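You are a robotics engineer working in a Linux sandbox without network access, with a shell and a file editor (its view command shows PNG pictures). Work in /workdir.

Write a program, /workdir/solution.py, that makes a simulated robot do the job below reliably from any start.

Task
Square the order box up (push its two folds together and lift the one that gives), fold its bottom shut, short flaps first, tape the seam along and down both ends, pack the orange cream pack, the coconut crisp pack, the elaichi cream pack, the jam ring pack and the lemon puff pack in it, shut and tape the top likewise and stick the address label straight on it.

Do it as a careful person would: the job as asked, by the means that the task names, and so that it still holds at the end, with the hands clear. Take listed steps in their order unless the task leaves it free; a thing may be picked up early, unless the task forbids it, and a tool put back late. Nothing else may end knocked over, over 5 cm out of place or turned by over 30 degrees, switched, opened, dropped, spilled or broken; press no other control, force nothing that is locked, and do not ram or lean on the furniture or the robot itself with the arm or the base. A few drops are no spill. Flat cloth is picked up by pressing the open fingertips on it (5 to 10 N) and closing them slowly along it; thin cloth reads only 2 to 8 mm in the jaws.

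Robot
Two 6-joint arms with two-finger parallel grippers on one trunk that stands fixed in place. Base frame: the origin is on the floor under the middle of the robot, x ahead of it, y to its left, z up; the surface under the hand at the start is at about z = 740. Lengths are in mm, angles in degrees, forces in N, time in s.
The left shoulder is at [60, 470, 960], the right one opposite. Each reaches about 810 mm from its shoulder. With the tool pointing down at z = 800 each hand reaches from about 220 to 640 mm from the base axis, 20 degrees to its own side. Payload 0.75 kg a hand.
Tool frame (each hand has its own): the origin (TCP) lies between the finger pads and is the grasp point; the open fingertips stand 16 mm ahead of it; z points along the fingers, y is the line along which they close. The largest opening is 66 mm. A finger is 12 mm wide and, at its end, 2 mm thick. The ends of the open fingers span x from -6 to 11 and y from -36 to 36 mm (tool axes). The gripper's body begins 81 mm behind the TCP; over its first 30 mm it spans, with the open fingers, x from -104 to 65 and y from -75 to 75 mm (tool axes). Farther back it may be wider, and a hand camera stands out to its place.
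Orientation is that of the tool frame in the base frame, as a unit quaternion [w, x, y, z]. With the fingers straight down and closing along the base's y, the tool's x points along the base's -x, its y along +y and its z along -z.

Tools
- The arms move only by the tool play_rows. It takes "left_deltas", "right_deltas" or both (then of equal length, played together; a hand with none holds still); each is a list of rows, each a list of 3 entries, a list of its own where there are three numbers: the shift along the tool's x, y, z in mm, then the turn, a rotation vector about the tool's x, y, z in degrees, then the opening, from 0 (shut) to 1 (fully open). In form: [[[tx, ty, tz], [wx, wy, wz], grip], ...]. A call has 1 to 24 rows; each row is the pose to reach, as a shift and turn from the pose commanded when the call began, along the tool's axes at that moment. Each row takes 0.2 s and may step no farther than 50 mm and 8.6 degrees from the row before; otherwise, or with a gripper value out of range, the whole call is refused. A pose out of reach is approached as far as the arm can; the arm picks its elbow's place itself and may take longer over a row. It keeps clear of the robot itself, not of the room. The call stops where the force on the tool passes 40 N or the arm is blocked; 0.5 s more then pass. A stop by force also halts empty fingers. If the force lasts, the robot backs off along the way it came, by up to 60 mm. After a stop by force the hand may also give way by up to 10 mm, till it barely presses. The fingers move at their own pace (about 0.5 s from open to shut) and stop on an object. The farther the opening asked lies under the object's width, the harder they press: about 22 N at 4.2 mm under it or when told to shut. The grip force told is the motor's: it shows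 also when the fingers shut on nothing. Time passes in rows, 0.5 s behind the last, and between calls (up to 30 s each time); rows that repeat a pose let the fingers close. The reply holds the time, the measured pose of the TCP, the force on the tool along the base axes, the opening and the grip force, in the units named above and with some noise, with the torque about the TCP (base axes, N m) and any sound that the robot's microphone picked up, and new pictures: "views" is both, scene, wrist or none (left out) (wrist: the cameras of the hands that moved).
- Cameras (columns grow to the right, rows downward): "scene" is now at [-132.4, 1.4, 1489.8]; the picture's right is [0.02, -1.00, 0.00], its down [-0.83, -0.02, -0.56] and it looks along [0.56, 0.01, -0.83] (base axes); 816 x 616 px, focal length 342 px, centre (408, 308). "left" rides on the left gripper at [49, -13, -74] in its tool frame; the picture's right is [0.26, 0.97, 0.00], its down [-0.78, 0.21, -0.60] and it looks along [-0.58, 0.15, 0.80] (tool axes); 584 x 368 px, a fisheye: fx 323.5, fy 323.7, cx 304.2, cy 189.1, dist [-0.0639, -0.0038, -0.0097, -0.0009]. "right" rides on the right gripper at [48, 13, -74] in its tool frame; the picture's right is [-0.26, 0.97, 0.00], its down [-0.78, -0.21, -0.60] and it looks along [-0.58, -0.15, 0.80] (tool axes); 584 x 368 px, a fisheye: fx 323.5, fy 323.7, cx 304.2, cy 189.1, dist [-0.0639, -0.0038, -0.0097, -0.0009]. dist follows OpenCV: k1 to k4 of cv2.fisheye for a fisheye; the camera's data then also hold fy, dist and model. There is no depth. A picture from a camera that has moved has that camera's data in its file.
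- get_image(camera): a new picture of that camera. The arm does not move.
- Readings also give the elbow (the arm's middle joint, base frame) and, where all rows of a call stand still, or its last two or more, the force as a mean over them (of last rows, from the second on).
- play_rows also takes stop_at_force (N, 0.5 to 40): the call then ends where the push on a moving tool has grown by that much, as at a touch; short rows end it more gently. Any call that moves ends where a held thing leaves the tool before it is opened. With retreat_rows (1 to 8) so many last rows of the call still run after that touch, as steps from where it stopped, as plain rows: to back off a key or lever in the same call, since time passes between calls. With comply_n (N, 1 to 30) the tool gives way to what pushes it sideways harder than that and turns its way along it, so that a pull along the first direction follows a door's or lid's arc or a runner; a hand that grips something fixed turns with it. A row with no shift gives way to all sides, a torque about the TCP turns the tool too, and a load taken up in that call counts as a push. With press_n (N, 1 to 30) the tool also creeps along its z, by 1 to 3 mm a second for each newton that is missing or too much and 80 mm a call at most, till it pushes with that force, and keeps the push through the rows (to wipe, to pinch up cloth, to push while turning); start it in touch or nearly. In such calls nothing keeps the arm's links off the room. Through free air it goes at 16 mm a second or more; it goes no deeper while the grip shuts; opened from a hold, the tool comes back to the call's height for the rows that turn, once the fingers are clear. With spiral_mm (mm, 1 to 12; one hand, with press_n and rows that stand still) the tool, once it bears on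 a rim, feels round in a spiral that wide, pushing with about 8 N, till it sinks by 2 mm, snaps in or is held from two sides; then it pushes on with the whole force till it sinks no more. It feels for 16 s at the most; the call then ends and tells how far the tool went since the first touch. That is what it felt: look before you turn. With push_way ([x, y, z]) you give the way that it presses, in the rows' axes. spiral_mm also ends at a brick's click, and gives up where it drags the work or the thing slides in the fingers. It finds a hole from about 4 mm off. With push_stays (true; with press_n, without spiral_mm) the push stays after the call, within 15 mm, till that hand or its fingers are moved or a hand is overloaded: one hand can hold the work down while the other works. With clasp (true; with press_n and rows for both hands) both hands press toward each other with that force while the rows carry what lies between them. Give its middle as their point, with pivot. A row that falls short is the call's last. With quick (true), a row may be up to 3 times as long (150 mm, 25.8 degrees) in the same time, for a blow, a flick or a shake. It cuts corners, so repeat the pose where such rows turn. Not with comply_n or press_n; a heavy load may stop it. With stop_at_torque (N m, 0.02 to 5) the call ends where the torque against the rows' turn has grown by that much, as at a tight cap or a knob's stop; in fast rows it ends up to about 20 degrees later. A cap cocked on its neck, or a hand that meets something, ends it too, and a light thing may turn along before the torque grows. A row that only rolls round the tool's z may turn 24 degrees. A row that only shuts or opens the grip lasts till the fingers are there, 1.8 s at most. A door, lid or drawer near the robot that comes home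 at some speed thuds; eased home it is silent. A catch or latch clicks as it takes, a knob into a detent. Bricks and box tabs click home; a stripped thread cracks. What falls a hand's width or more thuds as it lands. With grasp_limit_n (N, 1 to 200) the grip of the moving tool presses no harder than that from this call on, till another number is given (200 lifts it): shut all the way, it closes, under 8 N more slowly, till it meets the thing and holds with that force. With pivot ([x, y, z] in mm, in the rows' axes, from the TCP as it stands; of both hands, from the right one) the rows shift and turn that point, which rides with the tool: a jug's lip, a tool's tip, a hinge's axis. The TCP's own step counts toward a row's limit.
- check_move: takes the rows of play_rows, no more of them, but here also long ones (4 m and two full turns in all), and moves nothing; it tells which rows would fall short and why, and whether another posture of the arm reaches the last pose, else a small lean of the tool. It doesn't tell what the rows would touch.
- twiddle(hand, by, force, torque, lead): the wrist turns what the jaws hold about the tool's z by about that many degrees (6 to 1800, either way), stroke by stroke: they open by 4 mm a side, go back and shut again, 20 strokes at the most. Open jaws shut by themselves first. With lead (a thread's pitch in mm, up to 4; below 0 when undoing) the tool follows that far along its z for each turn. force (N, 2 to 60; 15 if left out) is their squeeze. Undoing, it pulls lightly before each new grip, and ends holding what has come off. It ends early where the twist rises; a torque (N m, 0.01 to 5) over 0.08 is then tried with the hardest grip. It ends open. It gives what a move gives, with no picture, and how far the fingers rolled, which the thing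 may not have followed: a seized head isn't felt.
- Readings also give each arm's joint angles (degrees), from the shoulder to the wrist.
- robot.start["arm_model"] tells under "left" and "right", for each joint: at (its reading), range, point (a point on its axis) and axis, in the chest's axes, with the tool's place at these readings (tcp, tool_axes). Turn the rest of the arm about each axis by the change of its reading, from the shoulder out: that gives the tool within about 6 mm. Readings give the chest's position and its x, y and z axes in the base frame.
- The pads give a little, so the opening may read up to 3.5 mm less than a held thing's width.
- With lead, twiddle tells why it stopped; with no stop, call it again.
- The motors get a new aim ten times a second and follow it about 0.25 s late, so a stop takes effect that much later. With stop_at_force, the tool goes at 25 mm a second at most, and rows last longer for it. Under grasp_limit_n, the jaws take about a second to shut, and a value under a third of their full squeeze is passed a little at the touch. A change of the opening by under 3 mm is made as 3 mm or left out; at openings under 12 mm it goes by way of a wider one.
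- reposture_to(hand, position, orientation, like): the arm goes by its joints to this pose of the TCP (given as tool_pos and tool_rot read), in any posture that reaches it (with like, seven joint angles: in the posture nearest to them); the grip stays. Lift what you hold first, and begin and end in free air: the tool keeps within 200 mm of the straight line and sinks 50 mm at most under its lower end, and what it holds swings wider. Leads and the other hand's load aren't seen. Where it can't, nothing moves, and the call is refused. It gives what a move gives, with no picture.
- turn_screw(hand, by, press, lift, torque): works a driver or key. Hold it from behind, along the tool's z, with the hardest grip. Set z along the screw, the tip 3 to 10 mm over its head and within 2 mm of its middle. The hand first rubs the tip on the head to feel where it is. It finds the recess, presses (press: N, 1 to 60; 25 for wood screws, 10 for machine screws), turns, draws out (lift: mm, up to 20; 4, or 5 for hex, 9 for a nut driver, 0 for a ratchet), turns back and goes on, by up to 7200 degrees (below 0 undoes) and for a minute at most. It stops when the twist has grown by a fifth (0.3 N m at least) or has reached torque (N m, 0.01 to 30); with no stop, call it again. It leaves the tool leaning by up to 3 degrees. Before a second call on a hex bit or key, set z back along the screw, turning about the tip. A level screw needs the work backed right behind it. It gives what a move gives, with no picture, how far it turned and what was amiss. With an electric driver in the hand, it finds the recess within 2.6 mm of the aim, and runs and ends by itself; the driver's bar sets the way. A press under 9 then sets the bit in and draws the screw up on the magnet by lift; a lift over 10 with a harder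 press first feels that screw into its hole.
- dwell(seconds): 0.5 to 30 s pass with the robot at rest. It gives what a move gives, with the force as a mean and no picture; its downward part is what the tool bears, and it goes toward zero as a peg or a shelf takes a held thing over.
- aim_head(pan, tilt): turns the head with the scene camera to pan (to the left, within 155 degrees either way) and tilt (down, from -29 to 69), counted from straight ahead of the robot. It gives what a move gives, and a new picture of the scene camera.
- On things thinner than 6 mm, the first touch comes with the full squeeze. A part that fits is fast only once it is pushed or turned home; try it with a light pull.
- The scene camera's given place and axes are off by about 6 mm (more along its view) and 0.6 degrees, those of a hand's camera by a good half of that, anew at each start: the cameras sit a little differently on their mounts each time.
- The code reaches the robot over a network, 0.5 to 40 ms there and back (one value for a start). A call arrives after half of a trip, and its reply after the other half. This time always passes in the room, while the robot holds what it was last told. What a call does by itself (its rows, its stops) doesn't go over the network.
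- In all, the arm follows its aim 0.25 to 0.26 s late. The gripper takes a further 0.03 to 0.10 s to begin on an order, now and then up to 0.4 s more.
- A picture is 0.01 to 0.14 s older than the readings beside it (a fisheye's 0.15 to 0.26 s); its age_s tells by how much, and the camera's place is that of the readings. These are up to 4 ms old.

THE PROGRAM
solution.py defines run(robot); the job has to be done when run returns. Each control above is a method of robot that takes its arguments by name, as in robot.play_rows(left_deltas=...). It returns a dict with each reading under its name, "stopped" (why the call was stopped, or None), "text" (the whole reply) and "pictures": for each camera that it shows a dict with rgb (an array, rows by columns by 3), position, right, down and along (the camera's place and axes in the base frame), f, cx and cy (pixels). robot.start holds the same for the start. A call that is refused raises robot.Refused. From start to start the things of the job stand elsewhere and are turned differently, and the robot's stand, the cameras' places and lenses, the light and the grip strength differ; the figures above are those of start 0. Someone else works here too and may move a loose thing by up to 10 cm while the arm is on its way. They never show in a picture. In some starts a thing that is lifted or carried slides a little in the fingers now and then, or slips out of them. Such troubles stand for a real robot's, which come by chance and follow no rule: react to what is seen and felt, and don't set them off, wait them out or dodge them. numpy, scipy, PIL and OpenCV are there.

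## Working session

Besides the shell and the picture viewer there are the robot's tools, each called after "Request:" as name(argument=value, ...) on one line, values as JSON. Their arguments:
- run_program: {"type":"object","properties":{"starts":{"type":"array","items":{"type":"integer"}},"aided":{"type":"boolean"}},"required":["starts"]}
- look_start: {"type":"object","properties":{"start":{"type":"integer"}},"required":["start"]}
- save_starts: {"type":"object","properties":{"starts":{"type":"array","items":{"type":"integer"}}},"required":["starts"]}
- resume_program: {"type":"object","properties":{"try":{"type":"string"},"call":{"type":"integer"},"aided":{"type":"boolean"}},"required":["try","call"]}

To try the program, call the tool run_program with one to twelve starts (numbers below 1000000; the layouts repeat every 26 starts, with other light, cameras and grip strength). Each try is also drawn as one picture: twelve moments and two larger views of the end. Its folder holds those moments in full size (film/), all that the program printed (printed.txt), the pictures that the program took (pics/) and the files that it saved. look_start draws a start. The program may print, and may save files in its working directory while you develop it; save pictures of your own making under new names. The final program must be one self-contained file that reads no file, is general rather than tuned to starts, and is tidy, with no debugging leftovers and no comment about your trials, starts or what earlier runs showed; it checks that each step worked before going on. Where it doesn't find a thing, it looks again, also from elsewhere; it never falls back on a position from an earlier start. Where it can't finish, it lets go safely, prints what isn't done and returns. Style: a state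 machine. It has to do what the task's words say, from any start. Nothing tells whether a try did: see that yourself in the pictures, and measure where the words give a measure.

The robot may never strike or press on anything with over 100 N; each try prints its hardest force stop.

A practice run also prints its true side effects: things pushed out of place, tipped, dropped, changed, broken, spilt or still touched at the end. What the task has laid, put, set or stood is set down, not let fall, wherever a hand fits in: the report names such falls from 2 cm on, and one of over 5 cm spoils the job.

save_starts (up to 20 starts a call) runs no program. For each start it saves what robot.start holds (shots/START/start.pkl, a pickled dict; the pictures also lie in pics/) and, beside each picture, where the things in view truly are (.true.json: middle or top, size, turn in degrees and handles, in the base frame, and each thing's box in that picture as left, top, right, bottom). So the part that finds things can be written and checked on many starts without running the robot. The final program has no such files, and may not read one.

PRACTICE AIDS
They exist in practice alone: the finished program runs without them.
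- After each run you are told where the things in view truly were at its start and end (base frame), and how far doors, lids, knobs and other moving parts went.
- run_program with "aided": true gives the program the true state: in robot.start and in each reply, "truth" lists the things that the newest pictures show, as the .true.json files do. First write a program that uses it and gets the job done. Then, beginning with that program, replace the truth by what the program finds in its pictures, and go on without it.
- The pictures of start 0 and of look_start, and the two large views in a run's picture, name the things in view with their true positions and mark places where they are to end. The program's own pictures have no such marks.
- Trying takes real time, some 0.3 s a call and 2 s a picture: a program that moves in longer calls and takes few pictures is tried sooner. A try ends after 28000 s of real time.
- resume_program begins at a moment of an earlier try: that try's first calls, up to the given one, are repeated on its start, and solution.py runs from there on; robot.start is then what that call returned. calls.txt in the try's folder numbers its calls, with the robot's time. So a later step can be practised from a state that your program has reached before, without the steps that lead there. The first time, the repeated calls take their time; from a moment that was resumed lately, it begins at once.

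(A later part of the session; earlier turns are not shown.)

```bash
cd /workdir; cat src/d_paths.py
```

```text
# ------------------------------------------------------- ways through free air

class Block:
    """A box-shaped piece of the room that the arms keep out of."""

    def __init__(self, centre, size, axes=np.eye(3)):
        self.centre, self.half, self.axes = np.asarray(centre, float), np.asarray(size, float) / 2, axes

    @property
    def corners(self):
        return self.centre + (lattice(*[(-1, 1)] * 3) * self.half) @ self.axes.T

    def distance(self, points):
        over = np.abs((points - self.centre) @ self.axes) - self.half
        return np.linalg.norm(np.maximum(over, 0), axis=-1) + np.minimum(over.max(-1), 0)


FURNITURE = [Block((600, 0, TABLE - 200), (2000, 2000, 400)), Block((-330, 0, 433), (1000, 1400, 800)),
             Block((-170, 0, 1200), (200, 200, 800))]


def lattice(xs, ys, zs):
    return np.stack(np.meshgrid(xs, ys, zs), -1).reshape(-1, 3).astype(float)


PALM = np.vstack([lattice((-22, 22), np.linspace(-76, 76, 7), (-97, -71)), lattice((40, 62), (-24, 24), (-90, -70)),
                  lattice((-42, 20), (-35, 0, 35), (-120, -150, -175, -200)),
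                  *(lattice([x], (-23, 23), [z]) for x, z in ((-100, -92), (-117, -117), (-80, -135), (-70, -100)))])
FINGER = vec((-4, 1, 17), (8, 1, 17), (-11, 10, 0), (11, 10, 0), (-19, 20, -25), (16, 20, -25), (-27, 25, -48),
             (27, 25, -48), (-19, 5, -25), (16, 5, -25))


def hand_points(grip):
    finger = FINGER + Y * grip * 33
    return np.vstack([PALM, finger, finger * (1, -1, 1)])


def outline(arm, q):
    """Balls (centres and radii) that cover an arm and what it carries."""
    p, R, joints, _ = chain(arm.shoulder, q)
    hand = p + np.vstack([hand_points(arm.grip), arm.carried]) @ R.T
    links = np.vstack([np.linspace(joints[1], joints[2], 7), np.linspace(joints[2], joints[3], 9)])
    return np.vstack([hand, links]), np.repeat((0.0, 40.0), (len(hand), len(links)))


def clearance(body, arm, q):
    """How far an arm at these joint angles stays from the room and from the other arm."""
    points, radii = outline(arm, q)
    other = body.left if arm is body.right else body.right
    others, other_radii = outline(other, other.goal_q)
    room = min((block.distance(points) - radii).min() for block in FURNITURE + list(body.blocks.values()))
    return min(room, (cdist(points, others) - radii[:, None] - other_radii).min() - 10)


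def joint_gap(one, other):
    return np.abs((other - one) * (3, 3, 2, 1, 1, 0.6)).sum(-1)


def leg_is_free(body, arm, one, other):
    """Whether the straight way between two nodes (joint angles, margin) keeps its distance and spares what is carried."""
    count = int(joint_gap(one[0], other[0]) / 7) + 2
    strain = max(MOST_TORQUE, *(arm.torque(q)[1] + 0.1 for q, _ in (one, other)))
    for i in sorted(range(count), key=lambda i: -(i & -i)):
        q = one[0] + (other[0] - one[0]) * i / count
        margin = min(30, one[1] + 3 * i, other[1] + 3 * (count - i))
        if (clearance(body, arm, q) < margin or (chain(arm.shoulder, q)[1] @ arm.underside)[2] > 0.55
                or arm.torque(q)[1] > strain):
            return False
    return True


def find_way(body, arm, goal):
    """Joint angles to pass through on a free way to the goal: two trees of ways grow towards each other."""
    def node(q):
        return q, min(30, clearance(body, arm, q) - 3)

    def nearest(tree, q):
        return min(tree, key=lambda way: joint_gap(way[-1][0], q))

    def shortened(way):
        last = next(i for i in range(len(way) - 1, 0, -1) if i == 1 or leg_is_free(body, arm, way[0], way[i]))
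        return [way[last][0]] + (shortened(way[last:]) if last < len(way) - 1 else [])

    random, ends = np.random.default_rng(0), [node(arm.goal_q), node(goal)]
    if leg_is_free(body, arm, *ends):
        return [goal]
    trees = [[[end]] for end in ends]
    for attempt in range(3000):
        own, other = trees[attempt % 2], trees[1 - attempt % 2]
        q = goal + (arm.goal_q - goal) * random.uniform(0, 1, 2).repeat(3)
        q[:3] += (REST[arm.name][:3] - q[:3]) * random.uniform(0, 1)
        q = q + random.normal(0, 1, 6) * (15, 12, 12, 25, 25, 25) * min(2, attempt / 30)
        way = nearest(own, q)
        new = node(way[-1][0] + (q - way[-1][0]) * min(1, random.uniform(30, 200) / joint_gap(way[-1][0], q)))
        if joint_room(new[0]) < 8 or abs(new[0][4]) < 10 or new[1] < min(30, way[-1][1] + 5) or arm.torque(new[0])[1] > MOST_TORQUE:
            continue
        if leg_is_free(body, arm, way[-1], new):
            own.append(way + [new])
            rest = nearest(other, new[0])
            if leg_is_free(body, arm, new, rest[-1]):
                way = own[-1] + rest[::-1]
                return shortened(way[::-1] if attempt % 2 else way)
    raise Trouble(f'the {arm.name} arm finds no free way')


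def travel(body, arm, goal):
    """Takes an arm to these joint angles without touching anything."""
    for end in find_way(body, arm, goal):
        start = arm.goal_q
        count = int(np.abs((end - start) / (40, 30, 30, 50, 40, 70)).max()) + 1
        for q in np.linspace(start, end, count + 1)[1:]:
            body.swing(arm, q)


def carry(body, arm, goal):
    """The same along a straight line where there is room for that, which keeps a load low and over the table."""
    if all(clearance(body, arm, q) > 8 and joint_room(q) > 3 for q in arm.line_to(goal, 12)):
        body.glide(arm, goal, int(joint_gap(arm.goal_q, goal) / 60) + 1)
    else:
        travel(body, arm, goal)


def posture_for(arm, route, margin=4):
    """Joint angles for the first pose of a route from which the arm can follow all of it with most room."""
    rated = []
    for first in postures(arm.shoulder, *route[0][:2]):
        q, room = first, joint_room(first)
        for (p0, R0, *_), (p1, R1, *_) in zip(route, route[1:]):
            twist = turn_of(R0.T @ R1)
            count = int(max(np.linalg.norm(p1 - p0) / 30, np.linalg.norm(twist) / 6)) + 1
            for k in np.linspace(0, 1, count + 1)[1:]:
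                found = postures(arm.shoulder, p0 + (p1 - p0) * k, R0 @ turn(twist * k))
                new = min(found, key=lambda near: np.abs(near - q).sum(), default=q + 90)
                room = min(room, joint_room(new), abs(new[4]) - 4, 2 * (22 - np.abs(new - q).max()))
                q = new
        if room > margin:
            rated.append((min(room, 20) - np.abs(first - arm.goal_q).sum() / 100, first))
    if not rated:
        raise Trouble(f'the {arm.name} arm has no posture for {np.round(route[0][0])}')
    return max(rated, key=lambda item: item[0])[1]


def reach(body, arm, route):
    """Takes an arm to the first pose of a route, in a posture that can follow the rest of it."""
    travel(body, arm, posture_for(arm, route))


def peek(body, arm, target, way, distance):
    """A picture of a place from this distance with a hand's camera, looking this way or, if that is too far, more outwards."""
    along, down = unit(vec(-0.58, 0.15 * arm.side, 0.8)), unit(vec(-0.78, 0.21 * arm.side, -0.6))
    outwards = unit((target - arm.shoulder) * (1, 1, 0))
    if arm.grip < 0.7:
        body.grip(arm, 0.9, wait=1)
    for sight in (unit(unit(way) + outwards * more) for more in (0, 0.3, 0.6, 1)):
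        options = []
        for up in (Z, -Z, X, -X, Y, -Y):
            if abs(up @ sight) < 0.9:
                R = frame(sight, up) @ frame(along, down).T
                p = target - sight * distance - R @ vec(48.5, -13 * arm.side, -74)
                options += [q for q in postures(arm.shoulder, p, R) if joint_room(q) > 6 and clearance(body, arm, q) > 25]
        if options:
            travel(body, arm, min(options, key=lambda q: np.abs(q - arm.q).sum()))
            return body.look(arm)
    raise Trouble(f'the {arm.name} arm cannot look at {np.round(target)}')
```

```bash
cd /workdir; ls src; wc -l src/*.py; cp -r src src_100
```

```text
a_geom.py
b_arms.py
c_calib.py
d_paths.py
e_box.py
f_things.py
g_poses.py
h_job.py
   163 src/a_geom.py
   250 src/b_arms.py
   138 src/c_calib.py
   166 src/d_paths.py
   209 src/e_box.py
   246 src/f_things.py
   202 src/g_poses.py
  1035 src/h_job.py
  2409 total
```

```bash
cd /workdir; cat src/a_geom.py src/b_arms.py
```

```text
from collections import Counter
from contextlib import suppress
from copy import copy
from dataclasses import dataclass, replace
from functools import cached_property, partial

import cv2
import numpy as np
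from scipy.ndimage import map_coordinates
from scipy.spatial.distance import cdist
from scipy.spatial.transform import Rotation

X, Y, Z = np.eye(3)
TABLE = 740.0


class Trouble(Exception):
    """A step did not give the result that it should have."""


# ---------------------------------------------------------------- geometry

def vec(*values):
    return np.array(values, float)


def unit(v):
    return np.asarray(v, float) / np.linalg.norm(v)


def sind(a):
    return np.sin(np.radians(a))


def cosd(a):
    return np.cos(np.radians(a))


def wrap(a, period=360.0):
    return (a + period / 2) % period - period / 2


def heading(v):
    return np.degrees(np.arctan2(v[1], v[0]))


def turn(v):
    """Rotation matrix of a rotation vector in degrees."""
    return cv2.Rodrigues(np.radians(np.asarray(v, float)))[0]


def turn_of(R):
    return np.degrees(Rotation.from_matrix(R).as_rotvec())


def frame(z, y):
    """Tool axes from the way the fingers point and the line they close along."""
    z = unit(z)
    y = unit(y - z * (y @ z))
    return np.column_stack([np.cross(y, z), y, z])


def from_quat(q):
    return Rotation.from_quat([q[1], q[2], q[3], q[0]]).as_matrix()


def to_quat(R):
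    x, y, z, w = Rotation.from_matrix(R).as_quat().tolist()
    return [w, x, y, z]


# -------------------------------------------------------------- kinematics
# Joints: waist, shoulder, elbow, forearm roll, wrist pitch, wrist roll.

UPPER_ARM, FOREARM, HAND, ELBOW_CRANK = 305.9, 300.0, 200.0, 11.25
JOINT_LOW = vec(-175, -104, 2, -175, -105, -175)
JOINT_HIGH = vec(175, 70, 178, 175, 126, 175)


def chain(shoulder, q):
    """Tool position and axes, and a point and the axis of each joint."""
    waist = turn(Z * q[0])
    elbow = shoulder + waist @ vec(sind(q[1] + ELBOW_CRANK), 0, cosd(q[1] + ELBOW_CRANK)) * UPPER_ARM
    fore = waist @ turn(Y * (q[1] + q[2] - 90))
    wrist = elbow + FOREARM * fore[:, 0]
    rolled = fore @ turn(X * q[3])
    hand = rolled @ turn(Y * q[4]) @ turn(X * q[5])
    R = np.column_stack([-hand[:, 2], hand[:, 1], hand[:, 0]])
    points = np.array([shoulder, shoulder, elbow, wrist, wrist, wrist])
    axes = np.array([Z, waist[:, 1], waist[:, 1], fore[:, 0], rolled[:, 1], hand[:, 0]])
    return wrist + HAND * R[:, 2], R, points, axes


def jacobian(shoulder, q, at):
    """Shift of a point (mm) and turn (degrees) for a degree of each joint."""
    _, _, points, axes = chain(shoulder, q)
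    return np.vstack([np.radians(np.cross(axes, at - points)).T, axes.T])


def postures(shoulder, p, R):
    """Both wrist postures that give a tool pose; none if it is out of reach."""
    w = p - HAND * R[:, 2] - shoulder
    d = np.linalg.norm(w)
    if not 60 < d < UPPER_ARM + FOREARM - 0.5:
        return []
    lift = np.degrees(np.arccos((UPPER_ARM ** 2 + d * d - FOREARM ** 2) / (2 * UPPER_ARM * d)))
    bend = np.degrees(np.arccos((d * d - UPPER_ARM ** 2 - FOREARM ** 2) / (2 * UPPER_ARM * FOREARM)))
    arm = [heading(w), np.degrees(np.arctan2(np.hypot(w[0], w[1]), w[2])) - lift - ELBOW_CRANK, bend + ELBOW_CRANK]
    fore = turn(Z * arm[0]) @ turn(Y * (arm[1] + arm[2] - 90))
    M = fore.T @ np.column_stack([R[:, 2], R[:, 1], -R[:, 0]])
    a, b, c = np.degrees([np.arctan2(M[1, 0], -M[2, 0]), np.arccos(np.clip(M[0, 0], -1, 1)),
                          np.arctan2(M[0, 1], M[0, 2])])
    return [vec(*arm, a, b, c), vec(*arm, wrap(a + 180), -b, wrap(c + 180))]


def joint_room(q):
    """Degrees left to the nearest joint limit."""
    return min((q - JOINT_LOW).min(), (JOINT_HIGH - q).min())


# ----------------------------------------------------------------- cameras

class View:
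    """A picture with the pose and the lens of the camera that took it."""

    def __init__(self, picture):
        self.rgb = picture['rgb']
        self.p = np.array(picture['position'], float)
        u, _, vt = np.linalg.svd(np.column_stack([picture['right'], picture['down'], picture['along']]))
        self.R = u @ vt
        self.focal = vec(picture['f'], picture.get('fy', picture['f']))
        self.centre = vec(picture['cx'], picture['cy'])
        self.dist = picture.get('dist')

    def _stretch(self, angle):
        a2, k = angle * angle, self.dist
        return 1 + a2 * (k[0] + a2 * (k[1] + a2 * (k[2] + a2 * k[3])))

    def pixel(self, points):
        q = (np.asarray(points, float) - self.p) @ self.R
        if self.dist is None:
            return q[..., :2] / np.maximum(q[..., 2:], 1.0) * self.focal + self.centre
        r = np.hypot(q[..., 0], q[..., 1]) + 1e-9
        angle = np.arctan2(r, q[..., 2])
        scale = angle * self._stretch(np.minimum(angle, 1.15)) / r
        return q[..., :2] * scale[..., None] * self.focal + self.centre

    def ray(self, pixels):
        m = (np.asarray(pixels, float) - self.centre) / self.focal
        if self.dist is None:
            q = np.concatenate([m, np.ones_like(m[..., :1])], -1)
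        else:
            r = np.linalg.norm(m, axis=-1, keepdims=True) + 1e-9
            angle = r
            for _ in range(10):
                angle = r / self._stretch(np.minimum(angle, 1.15))
            q = np.concatenate([m / r * np.sin(angle), np.cos(angle)], -1)
        q = q @ self.R.T
        return q / np.linalg.norm(q, axis=-1, keepdims=True)

    def on_level(self, pixels, z):
        d = self.ray(pixels)
        return self.p + d * (z - self.p[2]) / d[..., 2:]


# -------------------------------------------------------------------- arms

TIP = 16.0                                              # fingertips ahead of the TCP
SAG = vec(0, 0.15, -0.10, 0, 0, 0)                      # motors rest this far off their aim ...
SAG_PER_NM = vec(0, 0.145, 0.155, 0.45, 0.30, 0.5)      # ... and this much more under load
GIVE_PER_NM = vec(0.8, 0.21, 0.25, 0.9, 0.45, 4.5)       # what they give to a push on the tool
DRAG = vec(0.08, 0.20, 0.14, 0.17, 0.25, 0.30)          # friction makes them trail by this ...
DRAG_PER_NM = vec(0, 0.085, 0.105, 0.40, 0.05, 0.3)     # ... and by this much more under load
MOST_TORQUE = 10.0                                      # the shoulder cannot bear much more (N m)


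class Arm:
    """One arm. Poses are true ones: joint offsets, sag and friction are allowed for here."""

    def __init__(self, name, reading):
        self.name = name
        self.side = 1 if name == 'left' else -1
        self.signs = vec(-1, 1, 1, -1, 1, -1) if name == 'left' else np.ones(6)
        self.shoulder = np.array(reading['chest position']) + reading['arm_model'][name]['point'][1]
        self.offset = np.zeros(6)
        self.mount = (np.zeros(3), np.eye(3))
        self.way = np.zeros(6)
        self.push = np.zeros(3)
        self.hold(None)
        self.read(reading)
        self.grip = min(1.0, self.opening / 66)
        self.aim = (self.read_p, self.read_R)
        self.goal_q = self.q

    def hold(self, thing, weight=0.0, middle=TIP * Z, contact=TIP * Z, corners=(), underside=Z):
        """Notes what the hand holds, with its points and the side that is to stay down, in tool axes."""
        self.holds, self.load, self.contact, self.underside = thing, (weight, middle), contact, underside
        self.carried = np.reshape(corners, (-1, 3))

    def read(self, reading):
        self.motors = np.array(reading[self.name + '_joint angles'])[[0, 1, 3, 4, 5, 6]] * self.signs
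        self.read_p = np.array(reading[self.name + '_tool_pos'])
        self.read_R = from_quat(reading[self.name + '_tool_rot'])
        self.force = np.array(reading[self.name + '_wrist_force'])
        self.opening = reading[self.name + '_opening']

    @property
    def q(self):
        return self.motors + self.offset

    @property
    def pose(self):
        """Where the tool is."""
        p, R = chain(self.shoulder, self.q)[:2]
        p0, R0 = chain(self.shoulder, self.motors)[:2]
        return self.read_p + p - p0, R @ R0.T @ self.read_R

    @property
    def goal(self):
        """Where the tool was last sent."""
        return chain(self.shoulder, self.goal_q)[:2]

    @property
    def lag(self):
        """How far the point of contact is held off its goal."""
        (p, R), (goal_p, goal_R) = self.pose, self.goal
        return p - goal_p + (R - goal_R) @ self.contact

    def solve(self, p, R, near=None):
        """The joint angles for a pose that lie nearest to the given ones."""
        near = self.goal_q if near is None else near
        found = postures(self.shoulder, p, R)
        if not found:
            raise Trouble(f'the {self.name} arm cannot reach {np.round(p)}')
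        return min(found, key=lambda q: np.abs(q - near).sum())

    def torque(self, q):
        """What the weight of the arm and its load puts on each joint (N m)."""
        p, R, points, axes = chain(self.shoulder, q)
        shoulder, elbow, wrist = points[1:4]
        weights = [((shoulder + elbow) / 2, 7.8, 2), (elbow + 0.35 * (wrist - elbow), 3.1, 3),
                   (elbow + 0.8 * (wrist - elbow), 3.9, 4), (wrist + 40 * R[:, 2], 1.2, 5),
                   (wrist + 100 * R[:, 2] - 10 * R[:, 0], 6.4, 6), (p + R @ self.load[1], self.load[0], 6)]
        torque = np.zeros(6)
        for at, newtons, joints in weights:
            torque[:joints] += newtons / 1000 * (np.cross(at - points, -Z) * axes).sum(1)[:joints]
        return torque

    def give(self, q):
        """How the joints yield (degrees) to a newton along each axis at the point of contact."""
        p, R, points, axes = chain(self.shoulder, q)
        return GIVE_PER_NM[:, None] * np.cross(axes, p + R @ self.contact - points) / 1000

    @property
    def felt(self):
        """The force with which the tool pushes, from how far the joints are held off their aim."""
        give, off = self.give(self.q), self.q - self.goal_q
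        trust = 1 / vec(0.1, 0.2, 0.2, 0.3, 0.25, 0.5)
        return self.push - np.linalg.lstsq(give * trust[:, None], off * trust, rcond=None)[0]

    def command(self, q, way, push):
        """The pose to command so that the joints, moving this way, rest at q and push with this force."""
        torque = self.torque(q)
        lead = (DRAG + DRAG_PER_NM * np.abs(torque)) * way - SAG - SAG_PER_NM * torque + self.give(q) @ push
        return chain(self.shoulder, q - self.offset + lead)[:2]

    def line_to(self, q, legs):
        """Joint angles on the way to these that keep the point of contact on a straight line."""
        ends = [p + R @ self.contact for p, R, *_ in (chain(self.shoulder, self.goal_q), chain(self.shoulder, q))]
        stops = np.linspace(self.goal_q, q, legs + 1)[1:]
        for stop, spot in zip(stops, np.linspace(*ends, legs + 1)[1:]):
            for _ in range(10):
                p, R = chain(self.shoulder, stop)[:2]
                at = p + R @ self.contact
                stop[:3] += np.linalg.solve(jacobian(self.shoulder, stop, at)[:3, :3], spot - at)
        return stops

    def plan(self, path):
        """Rows (joints, way, commanded pose, grip, push) along a path of (position, axes, grip, push)."""
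        q, way, rows = self.goal_q, self.way, []
        for p, R, grip, push in path:
            new = self.solve(p, R, q)
            if joint_room(new - self.offset) < min(1, joint_room(q - self.offset) - 0.1) or np.abs(new - q).max() > 22:
                raise Trouble(f'the {self.name} arm has no posture for {np.round(p)}')
            q, way = new, np.clip(way + (new - q) / 0.15, -1, 1)
            rows.append((q, way, self.command(q, way, push), grip, push))
        return rows


class Body:
    """The robot: both arms and the cameras."""

    def __init__(self, robot):
        self.robot = robot
        self.left, self.right = self.arms = Arm('left', robot.start), Arm('right', robot.start)
        self.head_shift, self.head_turn = np.zeros(3), np.eye(3)
        self.gains = {}
        self.blocks = {}
        self.heard = ''

    def call(self, name, **arguments):
        try:
            reply = getattr(self.robot, name)(**arguments)
        except self.robot.Refused as refusal:
            raise Trouble(f'{name} was refused: {refusal}') from None
        if 'left_tool_pos' in reply:
            for arm in self.arms:
                arm.read(reply)
        self.heard += str(reply.get('heard', ''))
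        return reply

    def look(self, arm=None):
        """A picture from an arm's camera or, with none, from the head's."""
        name = arm.name if arm else 'scene'
        self.call('dwell', seconds=0.5)
        view = View(self.call('get_image', camera=name)['pictures'][name])
        view.arm, view.gains = arm, self.gains.get(name)
        if arm is None:
            view.p, view.R = view.p + self.head_shift, self.head_turn @ view.R
        else:
            p, view.tool = arm.pose
            to_true = view.tool @ arm.read_R.T
            view.p = p + to_true @ (view.p - arm.read_p) + view.tool @ arm.mount[0]
            view.R = view.tool @ arm.mount[1] @ arm.read_R.T @ view.R
            view.q = arm.q
        return view

    def _send(self, arm, q, aim):
        like = np.insert((q - arm.offset) * arm.signs, 2, 0.0)
        return self.call('reposture_to', hand=arm.name, position=aim[0].tolist(), orientation=to_quat(aim[1]), like=like.tolist())

    def _after_stop(self, moved):
        """A stop cancels the aims of both arms. Those that moved stay where they are; one that held still pushes again."""
        for arm in self.arms:
            if arm in moved:
                arm.goal_q, arm.push = arm.q, np.zeros(3)
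                arm.aim = arm.command(arm.q, arm.way, arm.push)
            try:
                self._send(arm, arm.goal_q, arm.aim)
            except Trouble:
                arm.aim = (arm.read_p, arm.read_R)

    def swing(self, arm, q, splits=3):
        """Takes an arm through free air to these joint angles, in halves if the whole way is refused."""
        way = np.clip(arm.way + (q - arm.q) / 0.15, -1, 1)
        aim = arm.command(q, way, np.zeros(3))
        try:
            reply = self._send(arm, q, aim)
        except Trouble:
            if not splits:
                raise
            self.swing(arm, (arm.goal_q + q) / 2, splits - 1)
            return self.swing(arm, q, splits - 1)
        arm.goal_q, arm.way, arm.aim, arm.push = q, way, aim, np.zeros(3)
        if reply['stopped']:
            self._after_stop([arm])
            raise Trouble(reply['stopped'].split(';')[0])

    def glide(self, arm, q, legs):
        """Takes the point of contact along a straight line by the joints, which also gets past a straight wrist."""
        for stop in arm.line_to(q, legs):
            self.swing(arm, stop)

    def move(self, routes, step=24.0, spin=6.0, wait=0):
        """Moves arms in step along their lists of (position, axes, grip, push); None keeps a value."""
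        paths = {arm: [(*arm.goal, arm.grip, arm.push)] for arm in routes}
        for i in range(max(map(len, routes.values()))):
            legs, count = {}, 1
            for arm, route in routes.items():
                old = paths[arm][-1]
                new = tuple(route[min(i, len(route) - 1)]) + (None,) * 3
                p, R, grip, push = (was if now is None else now for was, now in zip(old, new))
                shift, twist, more = p - old[0], turn_of(old[1].T @ R), push - old[3]
                legs[arm] = (old, shift, twist, grip, more)
                count = max(count, np.linalg.norm(shift) / step + np.linalg.norm(more) / 3,
                            np.linalg.norm(twist) / spin + np.linalg.norm(more) / 10)
            count = int(np.ceil(count - 1e-6))
            for arm, (old, shift, twist, grip, more) in legs.items():
                paths[arm] += [(old[0] + shift * k / count, old[1] @ turn(twist * k / count), grip,
                                old[3] + more * k / count) for k in range(1, count + 1)]
        plans = {arm: arm.plan(path[1:] + path[-1:] * wait) for arm, path in paths.items()}
        for first in range(0, len(next(iter(plans.values()))), 24):
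            self._play({arm: rows[first:first + 24] for arm, rows in plans.items()})

    def _play(self, plans):
        deltas = {arm.name + '_deltas': [[(arm.aim[1].T @ (p - arm.aim[0])).tolist(),
                                          turn_of(arm.aim[1].T @ R).tolist(), float(grip)]
                                         for _, _, (p, R), grip, _ in rows] for arm, rows in plans.items()}
        reply = self.call('play_rows', **deltas)
        if reply['stopped'] or any('out of reach' in key for key in reply):
            reached = min(np.abs([row[0] for row in rows] - arm.q).sum(1).argmin() for arm, rows in plans.items())
            for arm, rows in plans.items():
                _, arm.way, _, arm.grip, _ = rows[reached]
            self._after_stop(plans)
            if 'left the tool' in str(reply['stopped']) and all(arm.holds is None and arm.grip > 0.5 for arm in plans):
                return self._play({arm: rows[reached:] for arm, rows in plans.items()})
            raise Trouble((reply['stopped'] or 'a hand fell short of its path').split(';')[0])
        for arm, rows in plans.items():
            arm.goal_q, arm.way, arm.aim, arm.grip, arm.push = rows[-1]

    def go(self, arm, *route, **options):
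        self.move({arm: route}, **options)

    def both(self, *pairs, **options):
        self.move(dict(zip(self.arms, zip(*pairs))), **options)

    def grip(self, arm, grip, wait=3):
        self.go(arm, (None, None, grip), wait=wait)

    def lift_off(self, arm, *shifts):
        """Ends a push and takes the hand through these shifts from where it is."""
        p, R = arm.goal
        self.go(arm, (p, R, None, np.zeros(3)), *[(p + shift, R) for shift in shifts], step=15)
```

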